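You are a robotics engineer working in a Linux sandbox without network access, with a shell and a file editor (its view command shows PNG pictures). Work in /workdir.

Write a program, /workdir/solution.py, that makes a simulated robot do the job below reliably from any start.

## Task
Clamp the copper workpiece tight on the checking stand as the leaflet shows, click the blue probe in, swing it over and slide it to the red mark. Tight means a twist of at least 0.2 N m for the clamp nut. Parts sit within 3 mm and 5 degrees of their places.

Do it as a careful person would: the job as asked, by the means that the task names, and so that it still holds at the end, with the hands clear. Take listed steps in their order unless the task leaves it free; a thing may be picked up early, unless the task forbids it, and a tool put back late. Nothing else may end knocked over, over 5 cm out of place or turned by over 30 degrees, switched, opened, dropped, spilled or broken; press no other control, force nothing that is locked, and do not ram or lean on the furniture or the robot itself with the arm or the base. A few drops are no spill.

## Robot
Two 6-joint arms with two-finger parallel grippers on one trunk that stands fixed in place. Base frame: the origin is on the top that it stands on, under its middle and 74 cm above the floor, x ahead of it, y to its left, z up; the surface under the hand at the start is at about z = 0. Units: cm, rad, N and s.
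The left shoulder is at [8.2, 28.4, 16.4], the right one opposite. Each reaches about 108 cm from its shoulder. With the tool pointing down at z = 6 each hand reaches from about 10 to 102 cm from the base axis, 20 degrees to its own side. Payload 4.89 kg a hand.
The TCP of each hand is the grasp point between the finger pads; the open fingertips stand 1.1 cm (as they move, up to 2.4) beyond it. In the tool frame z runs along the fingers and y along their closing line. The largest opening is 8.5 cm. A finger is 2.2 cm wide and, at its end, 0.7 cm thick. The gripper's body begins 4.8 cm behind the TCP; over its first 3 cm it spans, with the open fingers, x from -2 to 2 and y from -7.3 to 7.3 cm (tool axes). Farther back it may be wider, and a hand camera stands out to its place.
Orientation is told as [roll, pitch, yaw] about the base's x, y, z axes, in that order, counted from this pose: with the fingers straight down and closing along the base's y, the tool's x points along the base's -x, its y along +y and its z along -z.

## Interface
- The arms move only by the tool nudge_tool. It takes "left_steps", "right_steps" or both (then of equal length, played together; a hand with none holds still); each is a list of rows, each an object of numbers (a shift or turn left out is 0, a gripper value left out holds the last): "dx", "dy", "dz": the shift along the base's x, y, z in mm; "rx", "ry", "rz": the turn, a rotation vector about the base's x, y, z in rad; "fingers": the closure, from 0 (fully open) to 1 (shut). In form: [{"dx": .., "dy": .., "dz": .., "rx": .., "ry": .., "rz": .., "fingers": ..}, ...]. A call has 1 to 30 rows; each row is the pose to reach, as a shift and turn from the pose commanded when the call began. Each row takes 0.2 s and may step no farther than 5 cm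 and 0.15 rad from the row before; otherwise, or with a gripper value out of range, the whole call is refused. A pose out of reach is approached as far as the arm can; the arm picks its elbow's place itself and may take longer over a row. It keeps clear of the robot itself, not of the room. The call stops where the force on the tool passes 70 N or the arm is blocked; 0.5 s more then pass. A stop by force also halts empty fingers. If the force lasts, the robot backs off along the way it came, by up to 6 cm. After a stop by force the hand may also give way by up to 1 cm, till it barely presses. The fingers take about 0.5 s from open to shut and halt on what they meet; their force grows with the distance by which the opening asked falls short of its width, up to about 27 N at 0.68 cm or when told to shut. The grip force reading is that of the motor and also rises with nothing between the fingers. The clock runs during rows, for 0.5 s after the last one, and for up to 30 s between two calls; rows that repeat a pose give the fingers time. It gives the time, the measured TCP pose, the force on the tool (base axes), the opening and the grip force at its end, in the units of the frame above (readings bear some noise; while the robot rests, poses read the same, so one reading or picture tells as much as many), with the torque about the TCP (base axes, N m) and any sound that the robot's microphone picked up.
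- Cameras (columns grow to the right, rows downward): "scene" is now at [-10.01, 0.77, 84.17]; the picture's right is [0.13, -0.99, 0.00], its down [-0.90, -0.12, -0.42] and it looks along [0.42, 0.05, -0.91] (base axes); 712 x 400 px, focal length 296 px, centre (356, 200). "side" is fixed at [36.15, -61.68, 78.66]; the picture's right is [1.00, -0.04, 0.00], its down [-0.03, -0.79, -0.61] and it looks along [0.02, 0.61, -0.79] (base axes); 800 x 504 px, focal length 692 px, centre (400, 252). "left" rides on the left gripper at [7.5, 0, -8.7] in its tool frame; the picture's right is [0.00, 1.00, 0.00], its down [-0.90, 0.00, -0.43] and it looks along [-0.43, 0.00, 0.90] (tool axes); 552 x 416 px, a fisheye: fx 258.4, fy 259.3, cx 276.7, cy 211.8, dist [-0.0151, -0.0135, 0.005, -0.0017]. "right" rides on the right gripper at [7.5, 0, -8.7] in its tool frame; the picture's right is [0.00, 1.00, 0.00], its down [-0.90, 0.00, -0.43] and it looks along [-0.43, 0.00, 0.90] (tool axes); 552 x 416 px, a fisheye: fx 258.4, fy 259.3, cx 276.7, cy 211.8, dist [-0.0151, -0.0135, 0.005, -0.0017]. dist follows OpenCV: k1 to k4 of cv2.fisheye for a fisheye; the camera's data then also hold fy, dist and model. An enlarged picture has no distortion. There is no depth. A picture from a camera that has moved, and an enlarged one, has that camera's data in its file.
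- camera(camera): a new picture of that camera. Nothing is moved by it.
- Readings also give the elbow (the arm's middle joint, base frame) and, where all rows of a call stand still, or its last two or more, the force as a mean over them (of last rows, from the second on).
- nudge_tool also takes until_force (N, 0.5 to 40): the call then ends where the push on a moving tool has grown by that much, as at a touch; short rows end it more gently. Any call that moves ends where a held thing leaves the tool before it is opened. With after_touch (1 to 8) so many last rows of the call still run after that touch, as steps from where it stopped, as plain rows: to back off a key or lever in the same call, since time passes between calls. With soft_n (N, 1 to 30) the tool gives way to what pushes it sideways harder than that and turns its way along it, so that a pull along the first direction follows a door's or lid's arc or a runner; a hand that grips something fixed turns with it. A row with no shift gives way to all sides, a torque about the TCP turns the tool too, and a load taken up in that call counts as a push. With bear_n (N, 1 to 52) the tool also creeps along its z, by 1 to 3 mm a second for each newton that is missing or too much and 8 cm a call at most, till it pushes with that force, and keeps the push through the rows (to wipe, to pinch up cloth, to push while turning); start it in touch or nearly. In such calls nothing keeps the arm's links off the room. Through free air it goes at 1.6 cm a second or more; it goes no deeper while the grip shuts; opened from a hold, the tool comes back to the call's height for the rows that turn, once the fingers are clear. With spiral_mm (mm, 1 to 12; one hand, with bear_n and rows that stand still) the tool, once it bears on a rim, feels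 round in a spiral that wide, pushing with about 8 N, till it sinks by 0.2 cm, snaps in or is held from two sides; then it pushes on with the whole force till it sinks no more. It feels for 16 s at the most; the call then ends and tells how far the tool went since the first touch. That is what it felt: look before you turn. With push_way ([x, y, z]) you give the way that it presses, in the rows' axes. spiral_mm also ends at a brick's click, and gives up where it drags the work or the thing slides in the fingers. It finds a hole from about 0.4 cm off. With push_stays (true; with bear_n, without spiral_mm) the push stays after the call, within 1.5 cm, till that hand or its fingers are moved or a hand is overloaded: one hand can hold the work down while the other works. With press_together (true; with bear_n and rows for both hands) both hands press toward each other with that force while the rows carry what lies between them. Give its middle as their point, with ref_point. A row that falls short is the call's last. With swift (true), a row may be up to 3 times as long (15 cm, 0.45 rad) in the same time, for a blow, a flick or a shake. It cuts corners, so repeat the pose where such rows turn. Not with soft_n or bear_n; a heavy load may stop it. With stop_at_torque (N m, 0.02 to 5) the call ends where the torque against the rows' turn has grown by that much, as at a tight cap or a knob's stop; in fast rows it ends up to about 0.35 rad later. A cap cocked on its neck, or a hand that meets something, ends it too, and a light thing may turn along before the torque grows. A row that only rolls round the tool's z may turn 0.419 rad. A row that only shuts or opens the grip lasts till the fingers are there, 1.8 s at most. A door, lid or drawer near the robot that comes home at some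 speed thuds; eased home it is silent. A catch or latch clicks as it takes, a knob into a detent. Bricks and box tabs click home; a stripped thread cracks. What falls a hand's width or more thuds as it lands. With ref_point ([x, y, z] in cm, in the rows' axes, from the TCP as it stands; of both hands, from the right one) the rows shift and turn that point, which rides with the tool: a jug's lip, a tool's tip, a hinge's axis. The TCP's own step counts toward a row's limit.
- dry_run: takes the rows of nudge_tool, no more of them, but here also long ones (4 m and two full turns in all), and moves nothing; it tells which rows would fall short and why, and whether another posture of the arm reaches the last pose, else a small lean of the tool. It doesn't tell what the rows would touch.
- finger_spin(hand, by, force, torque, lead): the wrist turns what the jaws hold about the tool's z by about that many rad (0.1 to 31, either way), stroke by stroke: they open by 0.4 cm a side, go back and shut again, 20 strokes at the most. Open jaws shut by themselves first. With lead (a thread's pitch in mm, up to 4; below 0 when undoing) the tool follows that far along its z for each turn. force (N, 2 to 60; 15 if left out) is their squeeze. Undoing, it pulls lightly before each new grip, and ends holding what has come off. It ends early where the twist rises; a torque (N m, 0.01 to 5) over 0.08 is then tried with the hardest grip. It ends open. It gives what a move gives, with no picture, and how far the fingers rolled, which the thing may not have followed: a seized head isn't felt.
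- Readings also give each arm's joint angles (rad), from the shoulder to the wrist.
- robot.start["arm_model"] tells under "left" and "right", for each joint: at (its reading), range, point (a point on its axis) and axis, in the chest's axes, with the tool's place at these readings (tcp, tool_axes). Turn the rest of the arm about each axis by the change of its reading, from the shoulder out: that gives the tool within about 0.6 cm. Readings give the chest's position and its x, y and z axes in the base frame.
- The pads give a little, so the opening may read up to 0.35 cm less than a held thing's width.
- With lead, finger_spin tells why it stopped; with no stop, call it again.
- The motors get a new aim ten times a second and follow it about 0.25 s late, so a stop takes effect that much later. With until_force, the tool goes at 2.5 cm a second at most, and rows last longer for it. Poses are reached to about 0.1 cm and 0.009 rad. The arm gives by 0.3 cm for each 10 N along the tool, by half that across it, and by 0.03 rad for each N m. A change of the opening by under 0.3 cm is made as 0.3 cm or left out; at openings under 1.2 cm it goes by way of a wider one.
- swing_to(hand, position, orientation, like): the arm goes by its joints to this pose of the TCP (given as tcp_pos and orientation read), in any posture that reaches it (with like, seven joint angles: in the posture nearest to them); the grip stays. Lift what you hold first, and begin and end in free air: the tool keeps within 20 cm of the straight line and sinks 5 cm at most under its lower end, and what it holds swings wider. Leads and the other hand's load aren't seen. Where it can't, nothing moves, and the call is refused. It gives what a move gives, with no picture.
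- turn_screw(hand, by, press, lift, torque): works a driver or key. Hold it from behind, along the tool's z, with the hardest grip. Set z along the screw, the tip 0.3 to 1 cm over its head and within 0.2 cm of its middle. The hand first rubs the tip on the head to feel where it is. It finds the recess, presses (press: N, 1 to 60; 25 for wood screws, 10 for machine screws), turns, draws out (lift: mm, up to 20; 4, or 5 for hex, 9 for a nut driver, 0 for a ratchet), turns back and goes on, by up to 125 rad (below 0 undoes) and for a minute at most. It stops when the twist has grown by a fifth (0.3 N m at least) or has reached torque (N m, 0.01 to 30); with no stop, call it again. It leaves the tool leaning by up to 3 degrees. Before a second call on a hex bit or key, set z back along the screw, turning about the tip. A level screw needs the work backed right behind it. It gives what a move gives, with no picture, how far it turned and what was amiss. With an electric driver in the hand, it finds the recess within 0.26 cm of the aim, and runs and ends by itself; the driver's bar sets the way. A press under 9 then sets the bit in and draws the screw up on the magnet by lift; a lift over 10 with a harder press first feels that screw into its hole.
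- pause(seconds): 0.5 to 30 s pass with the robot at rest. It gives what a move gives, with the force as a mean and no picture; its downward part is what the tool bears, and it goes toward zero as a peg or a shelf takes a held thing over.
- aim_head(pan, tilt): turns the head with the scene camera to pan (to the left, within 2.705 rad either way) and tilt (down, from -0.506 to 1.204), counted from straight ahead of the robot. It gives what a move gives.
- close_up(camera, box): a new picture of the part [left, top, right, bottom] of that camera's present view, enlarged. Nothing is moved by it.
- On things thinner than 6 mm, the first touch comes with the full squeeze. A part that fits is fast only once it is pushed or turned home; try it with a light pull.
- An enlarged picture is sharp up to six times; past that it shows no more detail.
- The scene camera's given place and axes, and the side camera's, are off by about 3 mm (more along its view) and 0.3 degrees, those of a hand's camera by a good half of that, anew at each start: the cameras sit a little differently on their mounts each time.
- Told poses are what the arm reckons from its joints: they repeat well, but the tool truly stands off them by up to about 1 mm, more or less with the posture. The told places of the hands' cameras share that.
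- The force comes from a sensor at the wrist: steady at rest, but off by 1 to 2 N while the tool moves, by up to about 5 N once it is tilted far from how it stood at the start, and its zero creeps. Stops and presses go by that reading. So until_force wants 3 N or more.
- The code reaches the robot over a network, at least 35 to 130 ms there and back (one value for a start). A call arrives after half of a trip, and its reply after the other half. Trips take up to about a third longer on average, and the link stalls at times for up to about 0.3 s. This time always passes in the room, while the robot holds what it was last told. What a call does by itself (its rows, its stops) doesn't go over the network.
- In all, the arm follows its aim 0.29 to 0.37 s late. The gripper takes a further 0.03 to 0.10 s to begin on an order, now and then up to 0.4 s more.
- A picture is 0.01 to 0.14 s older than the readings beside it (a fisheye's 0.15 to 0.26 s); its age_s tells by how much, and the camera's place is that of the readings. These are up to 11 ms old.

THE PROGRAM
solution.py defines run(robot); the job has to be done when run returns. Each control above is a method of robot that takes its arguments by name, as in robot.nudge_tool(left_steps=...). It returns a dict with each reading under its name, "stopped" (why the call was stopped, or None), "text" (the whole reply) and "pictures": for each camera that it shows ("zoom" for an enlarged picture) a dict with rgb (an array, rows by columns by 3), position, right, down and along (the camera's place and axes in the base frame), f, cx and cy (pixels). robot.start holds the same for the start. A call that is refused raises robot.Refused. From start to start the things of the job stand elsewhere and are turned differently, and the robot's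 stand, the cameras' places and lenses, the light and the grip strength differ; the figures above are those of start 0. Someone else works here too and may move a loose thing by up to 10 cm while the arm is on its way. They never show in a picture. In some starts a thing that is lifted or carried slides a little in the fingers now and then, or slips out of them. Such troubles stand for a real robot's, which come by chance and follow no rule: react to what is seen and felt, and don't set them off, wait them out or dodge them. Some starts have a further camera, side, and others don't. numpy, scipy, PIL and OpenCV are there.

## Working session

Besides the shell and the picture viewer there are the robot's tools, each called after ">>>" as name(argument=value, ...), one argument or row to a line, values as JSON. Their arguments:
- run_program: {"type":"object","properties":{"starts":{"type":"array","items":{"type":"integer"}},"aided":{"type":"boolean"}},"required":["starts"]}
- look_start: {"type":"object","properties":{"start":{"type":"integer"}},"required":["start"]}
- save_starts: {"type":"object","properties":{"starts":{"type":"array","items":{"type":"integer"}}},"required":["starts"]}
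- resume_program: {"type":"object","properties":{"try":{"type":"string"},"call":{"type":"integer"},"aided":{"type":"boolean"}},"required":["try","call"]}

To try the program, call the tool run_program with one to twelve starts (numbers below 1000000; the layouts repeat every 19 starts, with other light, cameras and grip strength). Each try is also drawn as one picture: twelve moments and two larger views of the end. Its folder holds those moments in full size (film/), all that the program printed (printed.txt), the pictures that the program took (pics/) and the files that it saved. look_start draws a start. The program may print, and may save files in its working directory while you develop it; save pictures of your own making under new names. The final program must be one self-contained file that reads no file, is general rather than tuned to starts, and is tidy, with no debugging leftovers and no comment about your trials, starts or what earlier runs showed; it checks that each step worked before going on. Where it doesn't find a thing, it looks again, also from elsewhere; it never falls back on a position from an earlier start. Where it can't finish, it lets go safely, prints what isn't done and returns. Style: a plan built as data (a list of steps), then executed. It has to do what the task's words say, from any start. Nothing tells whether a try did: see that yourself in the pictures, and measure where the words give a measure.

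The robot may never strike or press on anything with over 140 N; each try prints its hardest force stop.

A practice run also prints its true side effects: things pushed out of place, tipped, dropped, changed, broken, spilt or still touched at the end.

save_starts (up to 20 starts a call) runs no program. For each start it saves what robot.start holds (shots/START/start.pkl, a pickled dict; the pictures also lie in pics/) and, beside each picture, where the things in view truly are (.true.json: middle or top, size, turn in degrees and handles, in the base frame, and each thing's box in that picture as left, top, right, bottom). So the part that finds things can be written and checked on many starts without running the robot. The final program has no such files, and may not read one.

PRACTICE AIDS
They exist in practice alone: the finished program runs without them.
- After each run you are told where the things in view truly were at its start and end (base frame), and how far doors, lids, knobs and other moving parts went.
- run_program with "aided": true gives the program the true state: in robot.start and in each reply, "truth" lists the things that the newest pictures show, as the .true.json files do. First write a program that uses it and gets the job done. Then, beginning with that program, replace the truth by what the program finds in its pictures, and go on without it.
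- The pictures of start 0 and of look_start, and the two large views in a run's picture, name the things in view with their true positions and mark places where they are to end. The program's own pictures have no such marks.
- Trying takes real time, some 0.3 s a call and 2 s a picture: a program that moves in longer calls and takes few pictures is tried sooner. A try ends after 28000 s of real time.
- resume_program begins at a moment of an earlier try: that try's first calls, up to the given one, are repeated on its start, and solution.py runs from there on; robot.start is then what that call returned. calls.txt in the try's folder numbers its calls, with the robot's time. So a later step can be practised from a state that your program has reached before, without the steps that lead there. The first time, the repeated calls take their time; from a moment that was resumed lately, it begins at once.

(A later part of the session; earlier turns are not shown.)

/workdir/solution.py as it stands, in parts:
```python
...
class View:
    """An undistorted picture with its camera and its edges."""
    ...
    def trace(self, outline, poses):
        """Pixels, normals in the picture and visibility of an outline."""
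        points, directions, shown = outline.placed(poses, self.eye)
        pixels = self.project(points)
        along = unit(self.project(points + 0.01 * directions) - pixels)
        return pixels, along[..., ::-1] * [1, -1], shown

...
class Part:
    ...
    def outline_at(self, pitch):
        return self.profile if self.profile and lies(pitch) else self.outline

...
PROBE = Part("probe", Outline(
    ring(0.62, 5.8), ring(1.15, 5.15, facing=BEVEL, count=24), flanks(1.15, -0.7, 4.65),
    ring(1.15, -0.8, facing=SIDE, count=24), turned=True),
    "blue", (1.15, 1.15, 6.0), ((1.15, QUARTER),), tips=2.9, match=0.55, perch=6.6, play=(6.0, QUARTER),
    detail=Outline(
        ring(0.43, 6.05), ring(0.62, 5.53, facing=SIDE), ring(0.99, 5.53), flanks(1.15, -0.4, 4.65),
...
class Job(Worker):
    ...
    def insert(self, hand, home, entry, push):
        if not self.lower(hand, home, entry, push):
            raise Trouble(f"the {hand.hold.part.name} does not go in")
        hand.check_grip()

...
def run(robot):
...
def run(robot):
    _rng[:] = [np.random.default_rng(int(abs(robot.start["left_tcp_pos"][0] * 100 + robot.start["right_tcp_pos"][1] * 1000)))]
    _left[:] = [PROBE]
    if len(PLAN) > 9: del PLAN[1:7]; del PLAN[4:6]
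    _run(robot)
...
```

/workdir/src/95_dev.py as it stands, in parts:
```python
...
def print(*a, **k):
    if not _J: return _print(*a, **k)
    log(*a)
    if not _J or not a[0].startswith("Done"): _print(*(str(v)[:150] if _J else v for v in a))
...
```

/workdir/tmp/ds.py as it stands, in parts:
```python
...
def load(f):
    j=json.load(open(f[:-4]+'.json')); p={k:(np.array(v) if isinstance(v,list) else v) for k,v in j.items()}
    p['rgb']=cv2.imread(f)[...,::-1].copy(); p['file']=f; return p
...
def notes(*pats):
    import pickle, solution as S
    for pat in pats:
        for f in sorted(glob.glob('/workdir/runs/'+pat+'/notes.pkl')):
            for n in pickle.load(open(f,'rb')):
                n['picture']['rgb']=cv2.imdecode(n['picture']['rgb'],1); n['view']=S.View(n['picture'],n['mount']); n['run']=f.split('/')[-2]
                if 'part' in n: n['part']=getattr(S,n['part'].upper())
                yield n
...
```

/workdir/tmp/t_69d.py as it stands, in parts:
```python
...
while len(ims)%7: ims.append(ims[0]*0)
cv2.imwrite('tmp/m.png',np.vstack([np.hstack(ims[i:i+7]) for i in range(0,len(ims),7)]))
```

```bash
cd /workdir; for s in 71 78 ; do echo == $s; grep -A46 "DROP probe" runs/064_start$s/log.txt | grep -v "look round.*\[\]$" | grep -v "approach .* 22\.  " | sed -E 's/ (workpiece|nut|washer|pin) \[\([^]]*\]\)(, \([^]]*\]\))*\]//g; s/  +/ /g' | cut -c1-170 | head -34; done
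```

```text
== 71
[84 134] =========== DROP probe [ 36.07 -21.02 23.12 0. -0. ] 8 12
[85 136] HEARD nudge_tool ['heard: thud']
[86 137] HEARD pause ['heard: thud']
[88 139] Setback while trying to put the probe in its socket: dropped for a test.
[104 150] survey probe [(0.81, [37.7, -23.6, 1.2, -3.0, 1.6]), (0.54, [35.4, -23.8, 1.2, 0.1, 1.6])]
[112 179] look round [ 36.07 -21.02 0. ] [(0.81, [37.7, -23.6, 1.2, -3.0, 1.6]), (0.54, [35.4, -23.8, 1.2, 0.1, 1.6])]
[114 183] no approach right [ 37.74 -23.58 2.49 -9.32 0. ] tries 1 room 0.57
[116 184] no approach right [ 37.74 -23.58 2.49 -9.32 0. ] tries 1 room 0.52
[122 185] no approach right [ 37.74 -23.58 2.49 -9.32 0. ] tries 2 room 0.49
[129 191] no approach left [ 37.74 -23.58 2.49 -9.32 0. ] tries 1 room 0.57
[134 193] no approach left [ 37.74 -23.58 2.49 -9.32 0. ] tries 1 room 0.52
[140 195] no approach left [ 37.74 -23.58 2.49 -9.32 0. ] tries 2 room 0.49
[144 201] approach right [ 35.4 -23.84 2.49 0.12 0. ] room 0.46 cost 13.27 try 0
[146 203] examine probe 0.79 [ 37.72 -23.53 1.15 -3.03 1.57] [ 2.32 0.31 0. -3.15 0. ] []
[147 203] no approach right [ 37.72 -23.53 2.49 -9.32 0. ] tries 1 room 0.57
[149 206] no approach right [ 37.72 -23.53 2.49 -9.32 0. ] tries 1 room 0.52
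[155 208] no approach right [ 37.72 -23.53 2.49 -9.32 0. ] tries 2 room 0.49
[162 214] no approach left [ 37.72 -23.53 2.49 -9.32 0. ] tries 1 room 0.57
[167 216] no approach left [ 37.72 -23.53 2.49 -9.32 0. ] tries 1 room 0.52
[173 218] no approach left [ 37.72 -23.53 2.49 -9.32 0. ] tries 2 room 0.49
== 78
[83 131] =========== DROP probe [ 33.28 -22.52 23.07 -0. -0.01] 7 12
[84 132] HEARD nudge_tool ['heard: thud']
[87 135] Setback while trying to put the probe in its socket: dropped for a test.
[103 146] survey probe [(0.83, [39.0, -28.1, 1.2, 1.4, 1.6]), (0.48, [39.4, -25.7, 1.2, -1.7, 1.6])]
[111 173] look round [ 33.16 -22.51 0. ] [(0.83, [39.0, -28.1, 1.2, 1.4, 1.6]), (0.48, [39.4, -25.7, 1.2, -1.7, 1.6])]
[115 181] approach right [ 39.03 -28.07 2.49 1.41 0. ] room 0.46 cost 13.88 try 0
[117 182] examine probe 1.01 [ 39.07 -27.97 1.15 1.41 1.57] [ 0.04 0.1 0. -0. 0. ] []
[120 191] gripped [ 39.08 -27.94 3.1 1.41 -0. ] [ 0.01 0.03 0.61 0. -0. ] 3.73 [ 0.2 -1. 1.3] [0.0, 0.0]
[122 193] Setback while trying to put the probe in its socket: the fingers did not get round the probe.
[140 208] survey probe [(0.83, [39.0, -28.1, 1.2, 1.4, 1.6]), (0.49, [39.4, -25.7, 1.2, -1.7, 1.6])]
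[148 235] look round [ 39.07 -27.97 0. ] [(0.83, [39.0, -28.1, 1.2, 1.4, 1.6]), (0.5, [39.5, -25.4, 1.2, -1.7, 1.6])]
[152 243] approach right [ 39.03 -28.07 2.49 1.41 0. ] room 0.46 cost 19.88 try 0
[154 244] examine probe 1.03 [ 39.08 -27.97 1.15 1.41 1.57] [ 0.05 0.1 0. -0. 0. ] []
[160 256] gripped [ 39.08 -27.95 3.08 1.41 -0. ] [-0. 0.02 0.59 -0. -0. ] 3.68 [ 0.2 -1. 0.6] [0.1, 0.0]
[162 258] Setback while trying to put the probe in its socket: the fingers did not get round the probe.
[180 273] survey probe [(0.82, [39.0, -28.1, 1.2, 1.4, 1.6]), (0.49, [39.4, -25.8, 1.2, -1.7, 1.6])]
[188 300] look round [ 39.08 -27.97 0. ] [(0.82, [39.0, -28.1, 1.2, 1.4, 1.6]), (0.52, [39.6, -25.4, 1.2, -1.7, 1.6])]
[192 308] approach right [ 39.03 -28.07 2.49 1.41 0. ] room 0.41 cost 26.0 try 0
[194 309] examine probe 1.02 [ 39.07 -27.97 1.15 1.41 1.57] [ 0.04 0.1 0. -0. 0. ] []
[200 320] gripped [ 39.04 -27.99 3.09 1.42 -0. ] [-0.03 -0.02 0.6 0.01 -0. ] 3.08 [ 1.2 -1.1 0. ] [0.0, 0.2]
[202 323] Setback while trying to put the probe in its socket: the fingers did not get round the probe.
[220 338] survey probe [(0.83, [39.0, -28.1, 1.2, 1.4, 1.6]), (0.48, [39.4, -25.7, 1.2, -1.7, 1.6])]
[228 364] look round [ 39.07 -27.97 0. ] [(0.83, [39.0, -28.1, 1.2, 1.4, 1.6]), (0.49, [39.6, -25.4, 1.2, -1.8, 1.6])]
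[232 372] approach right [ 39.03 -28.07 2.49 1.41 0. ] room 0.41 cost 32.0 try 0
[234 373] examine probe 1.04 [ 39.07 -27.96 1.15 1.41 1.57] [ 0.05 0.1 0. -0.01 0. ] []
[240 384] gripped [ 39.08 -27.99 3.07 1.41 -0. ] [ 0.01 -0.03 0.58 0. -0. ] 3.13 [ 0.6 -0.4 1. ] [0.1, 0.1]
[242 387] Setback while trying to put the probe in its socket: the fingers did not get round the probe.
[250 400] Done: clear the hands.
[250 400] Not done: put the probe in its socket; see that the probe has clicked in; swing the probe over.
```

```bash
cd /workdir; cat > tmp/t_show.py <<'E'
import sys,pickle,numpy as np,cv2
sys.path.insert(0,'/workdir')
from solution import *
ims=[]; W=int(sys.argv[1]); cols=int(sys.argv[2])
for spec in sys.argv[3:]:
    run,*calls=spec.split(',')
    for n in pickle.load(open(f'runs/{run}/notes.pkl','rb')):
        if str(n['call']) in calls:
            pic=dict(n['picture']); pic['rgb']=cv2.imdecode(pic['rgb'],1)
            v=View(pic,n['mount'])
            im=np.ascontiguousarray(pic['rgb'][...,::-1])
            p=n.get('pose')
            if n['kind']=='examine' and p is not None:
                px,_,sh=v.trace(PROBE.outline_at(p[4]),p[None])
                for q in px[0][sh[0]]: cv2.circle(im,tuple(int(a) for a in q),2,(0,255,0),-1)
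            s=W/max(im.shape[:2]); im=cv2.resize(im,None,fx=s,fy=s,interpolation=cv2.INTER_AREA)
            im=np.pad(im,((0,W-im.shape[0]),(0,W-im.shape[1]),(0,0)))
            cv2.putText(im,f"{run[-2:]}/{n['call']} {n['kind']}",(5,18),0,0.55,(0,255,255),1)
            ims.append(im)
while len(ims)%cols: ims.append(ims[0]*0)
cv2.imwrite('tmp/m.png',np.vstack([np.hstack(ims[i:i+cols]) for i in range(0,len(ims),cols)]))
E
for s in 72 75 77; do echo == $s; grep -A400 "DROP probe" runs/064_start$s/log.txt | grep -v "look round.*\[\]$" | grep -v "approach .* 22\.  " | grep -v "seated" | sed -E 's/ (workpiece|nut|washer|pin) \[\([^]]*\]\)(, \([^]]*\]\))*\]//g; s/  +/ /g' | cut -c1-150 | head -$([ $s = 77 ] && echo 12 || echo 44); done
```

```text
== 72
[84 148] =========== DROP probe [ 32.71 -23.99 23.09 -0. 0. ] 9 12
[85 149] HEARD nudge_tool ['heard: thud']
[88 152] Setback while trying to put the probe in its socket: dropped for a test.
[117 185] survey probe [(0.93, [33.5, -29.7, 1.2, -1.5, 1.6]), (0.47, [33.7, -31.4, 1.2, 4.8, 1.6])]
[125 225] look round [ 32.71 -24.01 0. ] [(0.93, [33.5, -29.7, 1.2, -1.5, 1.6]), (0.47, [33.7, -31.4, 1.2, 4.8, 1.6])]
[126 228] no approach right [ 33.53 -29.66 2.49 -7.75 0. ] tries 0 room -2.15
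[127 229] no approach right [ 33.53 -29.66 2.49 -7.75 0. ] tries 0 room -2.15
[128 230] no approach right [ 33.53 -29.66 2.49 -7.75 0. ] tries 0 room -2.15
[131 235] no approach left [ 33.53 -29.66 2.49 -7.75 0. ] tries 0 room -2.15
[132 237] no approach left [ 33.53 -29.66 2.49 -7.75 0. ] tries 0 room -2.15
[133 238] no approach left [ 33.53 -29.66 2.49 -7.75 0. ] tries 0 room -2.15
[134 239] no approach right [ 33.7 -31.38 2.49 -1.47 0. ] tries 0 room -0.44
[135 241] no approach right [ 33.7 -31.38 2.49 -1.47 0. ] tries 0 room -0.44
[136 242] no approach right [ 33.7 -31.38 2.49 -1.47 0. ] tries 0 room -0.44
[137 243] no approach left [ 33.7 -31.38 2.49 -1.47 0. ] tries 0 room -0.44
[138 244] no approach left [ 33.7 -31.38 2.49 -1.47 0. ] tries 0 room -0.44
[139 246] no approach left [ 33.7 -31.38 2.49 -1.47 0. ] tries 0 room -0.44
[151 258] look round [ 36.25 -26.1 0. ] [(0.55, [33.6, -29.6, 1.2, -1.5, 1.6])]
[152 261] no approach right [ 33.64 -29.55 2.49 -7.74 0. ] tries 0 room -2.28
[153 262] no approach right [ 33.64 -29.55 2.49 -7.74 0. ] tries 0 room -2.28
[154 264] no approach right [ 33.64 -29.55 2.49 -7.74 0. ] tries 0 room -2.28
[157 269] no approach left [ 33.64 -29.55 2.49 -7.74 0. ] tries 0 room -2.28
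[158 270] no approach left [ 33.64 -29.55 2.49 -7.74 0. ] tries 0 room -2.28
[159 271] no approach left [ 33.64 -29.55 2.49 -7.74 0. ] tries 0 room -2.28
[280 420] swing arm 0.87 [0.04 0.05 0. 1.39 0. ] 79.69
[288 437] swung [ 2.79 -8.17 -0.01 0.65 0.01] [ 0.8 -1.7 -0.3] False
[292 441] swing arm 0.82 [0.01 0.03 0. 0.69 0. ] 39.7
[292 441] Setback while trying to put the probe in its socket: the probe is nowhere to be seen.
[309 454] survey probe [(0.67, [33.5, -29.7, 1.2, -1.5, 1.6]), (0.44, [34.1, -35.3, 1.2, 1.7, 1.6])]
[317 494] look round [ 34.62 -21.74 0. ] [(0.95, [33.6, -29.4, 1.2, -1.5, 1.6]), (0.44, [34.1, -35.3, 1.2, 1.7, 1.6])]
[322 504] approach right [ 33.56 -29.35 2.49 1.68 0. ] room 0.46 cost 13.47 try 0
[324 505] examine probe 0.99 [ 33.57 -29.36 1.15 -1.46 1.57] [ 0.01 -0.01 0. -0. 0. ] []
[332 518] gripped [ 33.58 -29.35 2.45 1.67 -0. ] [ 0.01 0.01 -0.04 -0.01 -0. ] 2.28 [ 0.2 -0.1 1.4] [0.1, 35.0]
[335 522] hold probe [-0.02 0. -1.3 3.14 1.57] sunk 0.76 [-0.03 0.03 0.02 0. -0.01] askew 0.75 [-0.03 0.04 0.03 0. -0.01] False
[335 522] no approach right [ 32.33 -18.14 9.77 -6.45 1.56] tries 0 room 0.62
[335 522] no approach right [ 22.84 -29.14 6.87 -7.14 1.56] tries 0 room 0.89
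[339 537] approach right [36.02 17.98 2.73 -0.71 -0.01] room 0.67 cost 1.05 try 0
[341 538] hold probe [-0.04 0. -1.28 3.14 1.56] sunk 0.61 [ 0.14 0.01 -0.28 0. 0.02] askew 0.72 [ 0.11 -0.01 0.06 0. 0.04] False
[347 550] touch [ 0.03 0.04 -0.12 0. 0. ] [0. 0.3 1.9] True
[348 553] press [ 0.03 0.05 -0.14 0. 0. ] [ 0. -0.1 4.1] False
[349 554] set down [36.03 18.06 1.03 2.43 1.57] [0.4 0.5 1.3]
[365 571] approach left [36.03 18.06 2.49 -0.71 0. ] room 0.46 cost 13.19 try 4
[367 572] examine probe 1.03 [36.01 17.96 1.15 2.43 1.57] [-0.01 -0.1 0. 0. 0. ] []
[375 586] gripped [36.01 17.93 2.47 -0.71 0. ] [-0. -0.03 -0.02 -0. 0. ] 2.24 [ 0.7 -0.9 -0.3] [34.9, 0.0]
== 75
[84 149] =========== DROP probe [ 30.18 -27.47 23.08 -0. 0. ] 7 12
[85 150] HEARD nudge_tool ['heard: thud']
[86 152] HEARD pause ['heard: thud']
[88 154] Setback while trying to put the probe in its socket: dropped for a test.
[104 166] survey probe [(0.8, [26.4, -35.0, 1.2, 1.9, 1.6]), (0.64, [25.7, -32.8, 1.2, -1.3, 1.6])]
[112 206] look round [ 30.18 -27.46 0. ] [(0.8, [26.4, -35.0, 1.2, 1.9, 1.6]), (0.64, [25.7, -32.8, 1.2, -1.3, 1.6])]
[114 210] no approach right [ 26.41 -35.02 2.49 -4.39 0. ] tries 1 room 0.46
[116 211] no approach right [ 26.41 -35.02 2.49 -4.39 0. ] tries 1 room 0.41
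[118 213] no approach right [ 26.41 -35.02 2.49 -4.39 0. ] tries 1 room 0.38
[125 218] no approach left [ 26.41 -35.02 2.49 -4.39 0. ] tries 1 room 0.46
[130 220] no approach left [ 26.41 -35.02 2.49 -4.39 0. ] tries 1 room 0.41
[135 221] no approach left [ 26.41 -35.02 2.49 -4.39 0. ] tries 1 room 0.38
[137 223] no approach right [ 25.67 -32.78 2.49 -7.54 0. ] tries 1 room 0.46
[139 224] no approach right [ 25.67 -32.78 2.49 -7.54 0. ] tries 1 room 0.41
[141 226] no approach right [ 25.67 -32.78 2.49 -7.54 0. ] tries 1 room 0.38
[146 228] no approach left [ 25.67 -32.78 2.49 -7.54 0. ] tries 1 room 0.46
[151 229] no approach left [ 25.67 -32.78 2.49 -7.54 0. ] tries 1 room 0.41
[156 232] no approach left [ 25.67 -32.78 2.49 -7.54 0. ] tries 1 room 0.38
[174 250] look round [ 36.12 -25.91 0. ] [(0.53, [26.5, -35.0, 1.2, 1.9, 1.6])]
[176 254] no approach right [ 26.48 -35.03 2.49 -4.4 0. ] tries 1 room 0.46
[178 255] no approach right [ 26.48 -35.03 2.49 -4.4 0. ] tries 1 room 0.41
[180 257] no approach right [ 26.48 -35.03 2.49 -4.4 0. ] tries 1 room 0.38
[187 262] no approach left [ 26.48 -35.03 2.49 -4.4 0. ] tries 1 room 0.46
[192 263] no approach left [ 26.48 -35.03 2.49 -4.4 0. ] tries 1 room 0.41
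[197 266] no approach left [ 26.48 -35.03 2.49 -4.4 0. ] tries 1 room 0.38
[325 428] swing arm 0.81 [ 0.05 -0.06 0. 1.4 0. ] 80.04
[333 445] swung [ 2.73 -8.16 -0.02 0.65 0. ] [ 0.1 -1.9 0.3] False
[337 449] swing arm 0.82 [ 0.01 -0.02 0. 0.68 0. ] 38.93
[337 449] Setback while trying to put the probe in its socket: the probe is nowhere to be seen.
[354 463] survey probe [(0.8, [26.4, -35.0, 1.2, 1.9, 1.6]), (0.63, [25.7, -32.8, 1.2, -1.3, 1.6])]
[362 503] look round [ 34.5 -21.55 0. ] [(0.8, [26.4, -35.0, 1.2, 1.9, 1.6]), (0.63, [25.7, -32.8, 1.2, -1.3, 1.6])]
[364 506] no approach right [ 26.42 -35.02 2.49 -4.39 0. ] tries 1 room 0.46
[366 508] no approach right [ 26.42 -35.02 2.49 -4.39 0. ] tries 1 room 0.41
[368 509] no approach right [ 26.42 -35.02 2.49 -4.39 0. ] tries 1 room 0.38
[377 527] approach left [ 26.42 -35.02 2.49 -1.25 0. ] room 0.46 cost 13.18 try 0
[379 528] examine probe 0.97 [ 26.39 -35.04 1.15 1.89 1.57] [-0.02 -0.01 0. 0. 0. ] []
[385 540] gripped [ 26.42 -35.03 2.89 -1.25 0. ] [0.03 0.01 0.4 0. 0. ] 3.67 [-0.7 -0.3 0.8] [0.1, 0.1]
[387 543] Setback while trying to put the probe in its socket: the fingers did not get round the probe.
[407 564] survey probe [(0.8, [26.4, -35.0, 1.2, 1.9, 1.6]), (0.63, [25.7, -32.8, 1.2, -1.3, 1.6])]
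[415 605] look round [ 26.39 -35.04 0. ] [(0.8, [26.4, -35.0, 1.2, 1.9, 1.6]), (0.63, [25.7, -32.8, 1.2, -1.3, 1.6])]
[417 608] no approach right [ 26.42 -35.02 2.49 -4.4 0. ] tries 1 room 0.46
[419 610] no approach right [ 26.42 -35.02 2.49 -4.4 0. ] tries 1 room 0.41
[421 612] no approach right [ 26.42 -35.02 2.49 -4.4 0. ] tries 1 room 0.38
[425 616] no approach left [ 26.42 -35.02 2.49 -4.4 0. ] tries 1 room 0.46
== 77
[84 137] =========== DROP probe [ 38.46 -23.54 23.06 -0. -0. ] 9 12
[88 142] Setback while trying to put the probe in its socket: dropped for a test.
[117 176] survey probe []
[243 330] swing arm 0.8 [0.1 0.01 0. 1.39 0. ] 79.91
[251 348] swung [ 2.77 -8.15 0. 0.65 -0. ] [ 1.8 -0.5 0.5] False
[255 352] swing arm 0.82 [0.09 0.01 0. 0.68 0. ] 38.73
[255 352] Setback while trying to put the probe in its socket: the probe is nowhere to be seen.
[272 366] survey probe []
[300 409] look round [ 39.46 -37.53 0. ] [(0.74, [35.8, -40.3, 1.2, 0.1, 1.6])]
[301 412] no approach right [ 35.82 -40.31 2.49 -6.22 0. ] tries 0 room -3.94
[302 413] no approach right [ 35.82 -40.31 2.49 -6.22 0. ] tries 0 room -3.93
[303 415] no approach right [ 35.82 -40.31 2.49 -6.22 0. ] tries 0 room -3.78
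```

```bash
cd /workdir; grep -n -B1 -A1 "until_force\": 4\|until_force=4\|'until_force': 4" runs/064_start78/calls.txt | cut -c1-200 | head -12; sed -n 118,128p runs/064_start78/calls.txt | cut -c1-260; grep -A400 "swung" runs/064_start71/log.txt | grep -v "look round.*\[\]$" | grep -v "approach .* 22\.  " | grep -v "seated" | sed -E 's/ (workpiece|nut|washer|pin) \[\([^]]*\]\)(, \([^]]*\]\))*\]//g; s/  +/ /g' | cut -c1-150 | head -16; python3 tmp/t_show.py 520 3 064_start78,117 064_start75,379 064_start71,146
```

```text
118 184.6 s nudge_tool
119 189.3 s nudge_tool
120 190.8 s nudge_tool
121 191.9 s nudge_tool
122 193.4 s nudge_tool
123 194.5 s pause
124 195.6 s pause
125 197.1 s nudge_tool
126 197.2 s dry_run
127 201.9 s nudge_tool
128 203.1 s nudge_tool
[332 430] swung [ 2.75 -8.12 0. 0.64 0. ] [ 1.5 -0.7 -0.4] False
[336 434] swing arm 0.77 [-0. -0. 0. 0.69 0. ] 39.42
[336 434] Setback while trying to put the probe in its socket: the probe is nowhere to be seen.
[353 447] survey probe [(0.77, [37.7, -23.6, 1.2, -3.0, 1.6]), (0.47, [35.4, -23.8, 1.2, 0.1, 1.6])]
[361 473] look round [ 39.71 -16.63 0. ] [(0.77, [37.7, -23.6, 1.2, -3.0, 1.6]), (0.47, [35.4, -23.8, 1.2, 0.1, 1.6])]
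[362 477] no approach right [ 37.75 -23.58 2.49 -9.32 0. ] tries 0 room 0.11
[367 478] no approach right [ 37.75 -23.58 2.49 -9.32 0. ] tries 1 room 0.16
[372 480] no approach right [ 37.75 -23.58 2.49 -9.32 0. ] tries 1 room 0.13
[375 486] no approach left [ 37.75 -23.58 2.49 -9.32 0. ] tries 0 room 0.11
[377 487] no approach left [ 37.75 -23.58 2.49 -9.32 0. ] tries 1 room 0.16
[379 488] no approach left [ 37.75 -23.58 2.49 -9.32 0. ] tries 1 room 0.13
[380 490] no approach right [ 35.4 -23.83 2.49 -6.16 0. ] tries 0 room 0.58
[381 491] no approach right [ 35.4 -23.83 2.49 -6.16 0. ] tries 0 room 0.54
[382 492] no approach right [ 35.4 -23.83 2.49 -6.16 0. ] tries 0 room 0.51
[390 510] approach left [ 39.2 -23.37 2.71 -3.02 -0.55] room 0.58 cost 1.86 try 0
[392 511] examine probe 0.0 None None []
```

View /workdir/tmp/m.png

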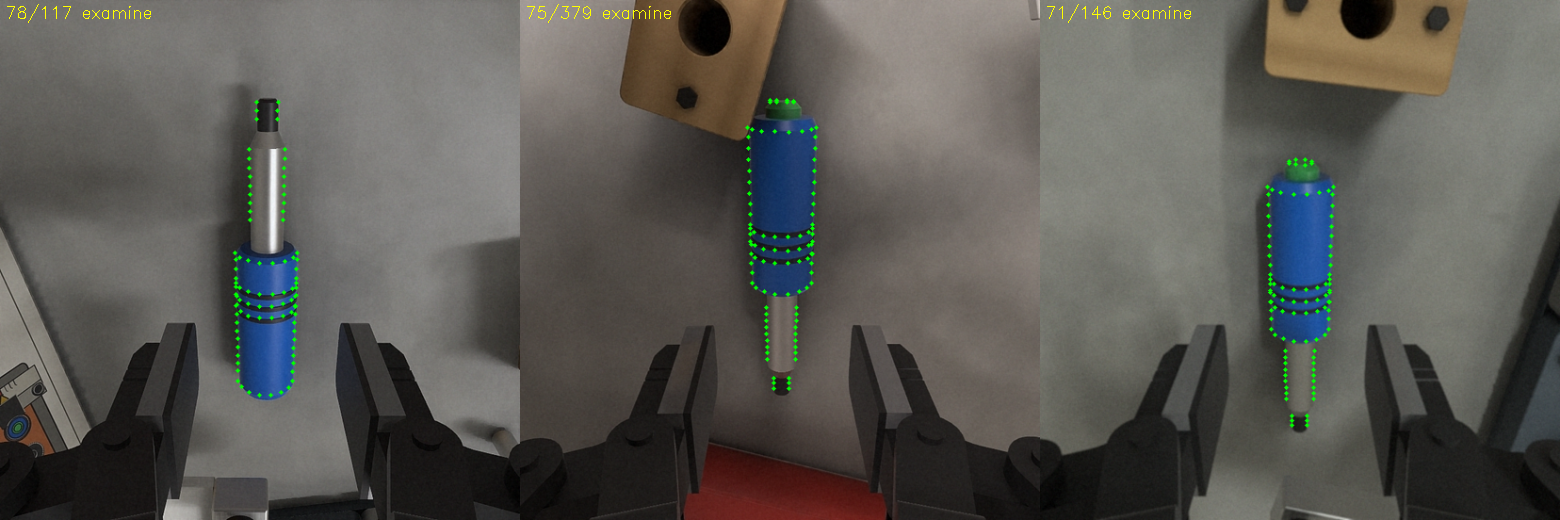

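```bash
cd /workdir; cat > solution.py <<'E'
import numpy as np
def run(robot):
    r=robot.start
    print(r['right_tcp_pos'],r['right_orientation'],r['right_contact_force'],r['right_grip_width'])
    for k in range(8):
        r=robot.nudge_tool(right_steps=[{'dz':-1},{'dz':-2}],until_force=10)
        r=robot.pause(seconds=0.5)
        print(r['right_tcp_pos'],r['right_contact_force'],r['right_moment'],r['stopped'])
        if abs(r['right_contact_force'][2])>8: break
    robot.aim_head(pan=-0.5,tilt=1.0)
    robot.close_up(camera='scene',box=[280,100,440,260])
    try: robot.camera(camera='side')
    except Exception as e: print(e)
E
```

```text
(no output)
```

>>> resume_program(
  try="064_start78",
  call=119,
)

```text
start 78: the program ran to its end; ended at 202 s after 13 calls; force stops 0; side effects: check arm is still touched; picture: runs/065_start78/film.png
truly, at the start (base frame, cm): locating pin middle [20.2, -3.2, 1.5], turned 68.0 degrees; locating pin middle [29.3, -16.7, 1.5], turned 95.0 degrees; copper test workpiece middle [18.5, 14.2, 0.8], turned -24.0 degrees; clamp washer middle [44.5, 10.5, 2.1], turned -90.0 degrees; clamp nut middle [48.1, 20.5, 0.8], turned -152.0 degrees; gauging probe middle [27.0, -23.0, 6.6], turned -90.0 degrees; probe leaflet middle [57.9, -11.9, 13.3], turned -88.0 degrees; swing arm middle [42.3, -15.3, 8.0], turned to 80.0 degrees (shut 0.0, open 80.0); probe slide middle [40.9, -16.8, 7.9], slid to 0.0 (shut 0.0, open 4.2); notebook middle [60.0, 35.0, 0.7], turned -84.0 degrees
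truly, at the end (base frame, cm): locating pin middle [20.2, -3.2, 1.5], turned 68.0 degrees; locating pin middle [29.3, -16.7, 1.5], turned 95.0 degrees; copper test workpiece middle [18.5, 14.2, 0.8], turned -24.0 degrees; clamp washer middle [44.5, 10.5, 2.1], turned -90.0 degrees; clamp nut middle [48.1, 20.5, 0.8], turned -152.0 degrees; gauging probe middle [39.1, -27.9, 1.2], turned -9.0 degrees; probe slide middle [40.9, -16.8, 7.9], slid to 0.0 (shut 0.0, open 4.2); swing arm middle [42.3, -15.3, 8.0], turned to 80.0 degrees (shut 0.0, open 80.0); scrap tray middle [36.0, -45.8, 1.5], turned -90.0 degrees; probe leaflet middle [57.9, -11.9, 13.3], turned -88.0 degrees; notebook middle [60.0, 35.0, 0.7], turned -84.0 degrees
truly, parts that move: swing arm turns from 0 (shut) to 80 (open) degrees: 80 at the start, 80 to 80 on the way, 80 at the end; probe slide slides from 0 (shut) to 42 (open) mm: 0 at the start, 0 to 0 on the way, 0 at the end
[39.09, -27.95, 3.56] [-0.002, 0.0, 1.41] [1.2, -0.1, 0.1] 3.73
[39.09, -27.94, 3.39] [0.7, 0.0, 0.8] [0.0, 0.09, 0.02] None
[39.1, -27.95, 3.2] [0.9, -0.7, 0.4] [0.11, 0.11, 0.01] None
[39.1, -27.93, 3.08] [1.2, 0.4, 2.3] [0.1, 0.1, 0.0] None
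[39.13, -27.9, 3.04] [1.0, 0.8, 4.8] [0.16, 0.07, 0.02] None
[39.2, -27.9, 2.99] [-0.8, 3.2, 9.5] [0.2, -0.17, 0.12] None
```

```bash
cd /workdir; grep -B12 -A3 "has met something" runs/064_start74/log.txt | sed -E 's/ (workpiece|nut|washer|pin) \[\([^]]*\]\)(, \([^]]*\]\))*\]//g; s/  +/ /g' | cut -c1-170; cat > solution.py <<'E'
import numpy as np
def run(robot):
    r=robot.start
    print(r['left_tcp_pos'],r['left_orientation'],r['left_contact_force'],r['left_grip_width'])
    for k in range(10):
        r=robot.nudge_tool(left_steps=[{'dz':-1},{'dz':-2}],until_force=10)
        r=robot.pause(seconds=0.5)
        print(r['left_tcp_pos'],r['left_contact_force'],r['left_moment'],r['stopped'])
        if abs(r['left_contact_force'][2])>8: break
E
sed -n 379,388p runs/064_start75/calls.txt
```

```text
[308 458] hold probe [ 0.03 0. -1.21 3.14 1.56] sunk 0.82 [-0.03 0.1 -0.02 0. -0. ] askew 0.82 [-0.03 0.1 -0.02 0. -0. ] False
[311 467] touch [-0.03 0. 0.04 -0. 0.01] [ 0. -0.5 0.7] True
[312 470] press [-0.01 0.04 0.09 -0. -0. ] [ 0.1 -0.9 1.3] False
[312 470] set down [ 18. -15.96 1.24 2.57 1.57] [ 0.5 -0.8 1.3]
[324 491] approach right [ 18. -15.96 2.49 -0.57 0. ] room 0.46 cost 13.32 try 0
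[326 492] examine probe 1.01 [ 18.04 -15.98 1.15 2.57 1.57] [ 0.05 -0.02 0. -0. 0. ] []
[334 507] gripped [ 18.05 -16.01 2.42 -0.57 0.01] [ 0.01 -0.03 -0.07 0. 0.01] 2.24 [-1. -1.4 0.1] [0.0, 42.0]
[337 510] hold probe [-0.01 0. -1.27 3.14 1.58] sunk 0.81 [-0.05 0.03 -0. 0. -0.01] askew 0.8 [-0.06 0.03 0. 0. -0.01] False
[337 510] no approach right [ 40.8 -15.82 9.74 -5.75 1.57] tries 0 room 0.05
[337 510] no approach right [ 27.96 -23.85 6.84 -7.14 1.57] tries 0 room 0.68
[340 518] approach right [26.05 -4.03 2.72 -0.57 -0. ] room 0.67 cost 0.88 try 0
[342 519] hold probe [-0.07 0. -1.27 3.14 1.57] sunk 0.72 [ 0.02 0.05 0.03 0. -0. ] askew 0.71 [ 0.02 0.05 0.03 0. -0. ] False
[346 529] Setback while trying to put the probe in its socket: the right hand has met something.
[348 531] no approach right [ 27.94 -23.83 6.86 -7.14 1.56] tries 0 room 0.35
[351 533] approach right [26.04 -4.02 2.7 -0.57 -0.01] room 0.64 cost 0.93 try 0
[353 534] hold probe [-0.05 0. -1.24 3.14 1.56] sunk 0.38 [-0.11 0.08 -0.07 0. 0.01] askew 0.71 [0.1 0.07 0.12 0. 0.19] True
379 528.5 s close_up
380 531.1 s nudge_tool
381 532.1 s nudge_tool
382 533.0 s nudge_tool
383 533.9 s nudge_tool
384 538.7 s nudge_tool
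385 540.2 s nudge_tool
386 541.3 s nudge_tool
387 543.0 s nudge_tool
388 544.2 s pause
```

>>> resume_program(
  try="064_start75",
  call=384,
)

```text
start 75: the program ran to its end; ended at 561 s after 20 calls; force stops 0; side effects: none; picture: runs/066_start75/film.png
truly, at the start (base frame, cm): locating pin middle [42.8, 19.0, 1.5], turned -2.0 degrees; locating pin middle [13.8, -17.8, 1.5], turned -48.0 degrees; copper test workpiece middle [9.1, 17.5, 0.8], turned 87.0 degrees; clamp washer middle [39.5, 5.5, 2.1], turned -90.0 degrees; clamp nut middle [19.1, -5.3, 0.8], turned 45.0 degrees; gauging probe middle [22.0, -28.0, 6.6], turned -90.0 degrees; probe leaflet middle [56.4, -3.3, 13.3], turned -91.0 degrees; swing arm middle [37.3, -20.3, 8.0], turned to 80.0 degrees (shut 0.0, open 80.0); notebook middle [55.0, 30.0, 0.7], turned -84.0 degrees; probe slide middle [35.9, -21.8, 7.9], slid to 0.0 (shut 0.0, open 4.2)
truly, at the end (base frame, cm): locating pin middle [42.8, 19.0, 1.5], turned -2.0 degrees; locating pin middle [13.8, -17.8, 1.5], turned -48.0 degrees; copper test workpiece middle [9.1, 17.5, 0.8], turned 87.0 degrees; clamp washer middle [39.5, 5.5, 2.1], turned -90.0 degrees; clamp nut middle [19.1, -5.3, 0.8], turned 45.0 degrees; gauging probe middle [26.5, -35.0, 1.1], turned -162.0 degrees; scrap tray middle [31.0, -50.8, 1.5], turned -90.0 degrees; probe slide middle [31.9, -18.8, 7.9], slid to 0.0 (shut 0.0, open 4.2); swing arm middle [33.9, -18.4, 8.0], turned to 38.9 degrees (shut 0.0, open 80.0); new element middle [26.0, -62.0, 2.8], turned -90.0 degrees; clogged element middle [36.0, -62.0, 2.8], turned -90.0 degrees; filter leaflet middle [56.9, -77.0, 13.3], turned -90.0 degrees; probe leaflet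 middle [56.4, -3.3, 13.3], turned -91.0 degrees
truly, parts that move: swing arm turns from 0 (shut) to 80 (open) degrees: 80 at the start, 38.9 to 80 on the way, 38.9 at the end; probe slide slides from 0 (shut) to 42 (open) mm: 0 at the start, 0 to 0 on the way, 0 at the end
[26.43, -35.11, 3.6] [-0.002, 0.0, -1.25] [-0.9, 0.1, 1.0] 3.67
[26.43, -35.09, 3.4] [0.2, 0.2, 1.1] [-0.02, 0.01, 0.02] None
[26.45, -35.11, 3.22] [-0.6, -0.4, 0.6] [0.06, -0.1, 0.0] None
[26.43, -35.12, 3.0] [-0.5, -0.3, 1.1] [0.06, -0.07, 0.02] None
[26.45, -35.11, 2.8] [0.0, 0.5, 0.4] [-0.07, 0.0, 0.01] None
[26.45, -35.1, 2.8] [-0.5, 0.2, 0.6] [-0.04, -0.07, 0.01] None
[26.45, -35.1, 2.8] [-0.2, 0.3, 0.3] [-0.05, -0.02, 0.01] None
[26.45, -35.11, 2.8] [-0.4, 0.3, 0.2] [-0.06, -0.05, 0.01] None
[26.45, -35.1, 2.8] [-0.4, 0.1, 0.3] [-0.02, -0.05, 0.01] None
[26.45, -35.1, 2.8] [-0.4, 0.2, 0.6] [-0.03, -0.05, 0.01] None
[26.45, -35.1, 2.8] [-0.4, 0.4, 0.7] [-0.07, -0.05, 0.0] None
```

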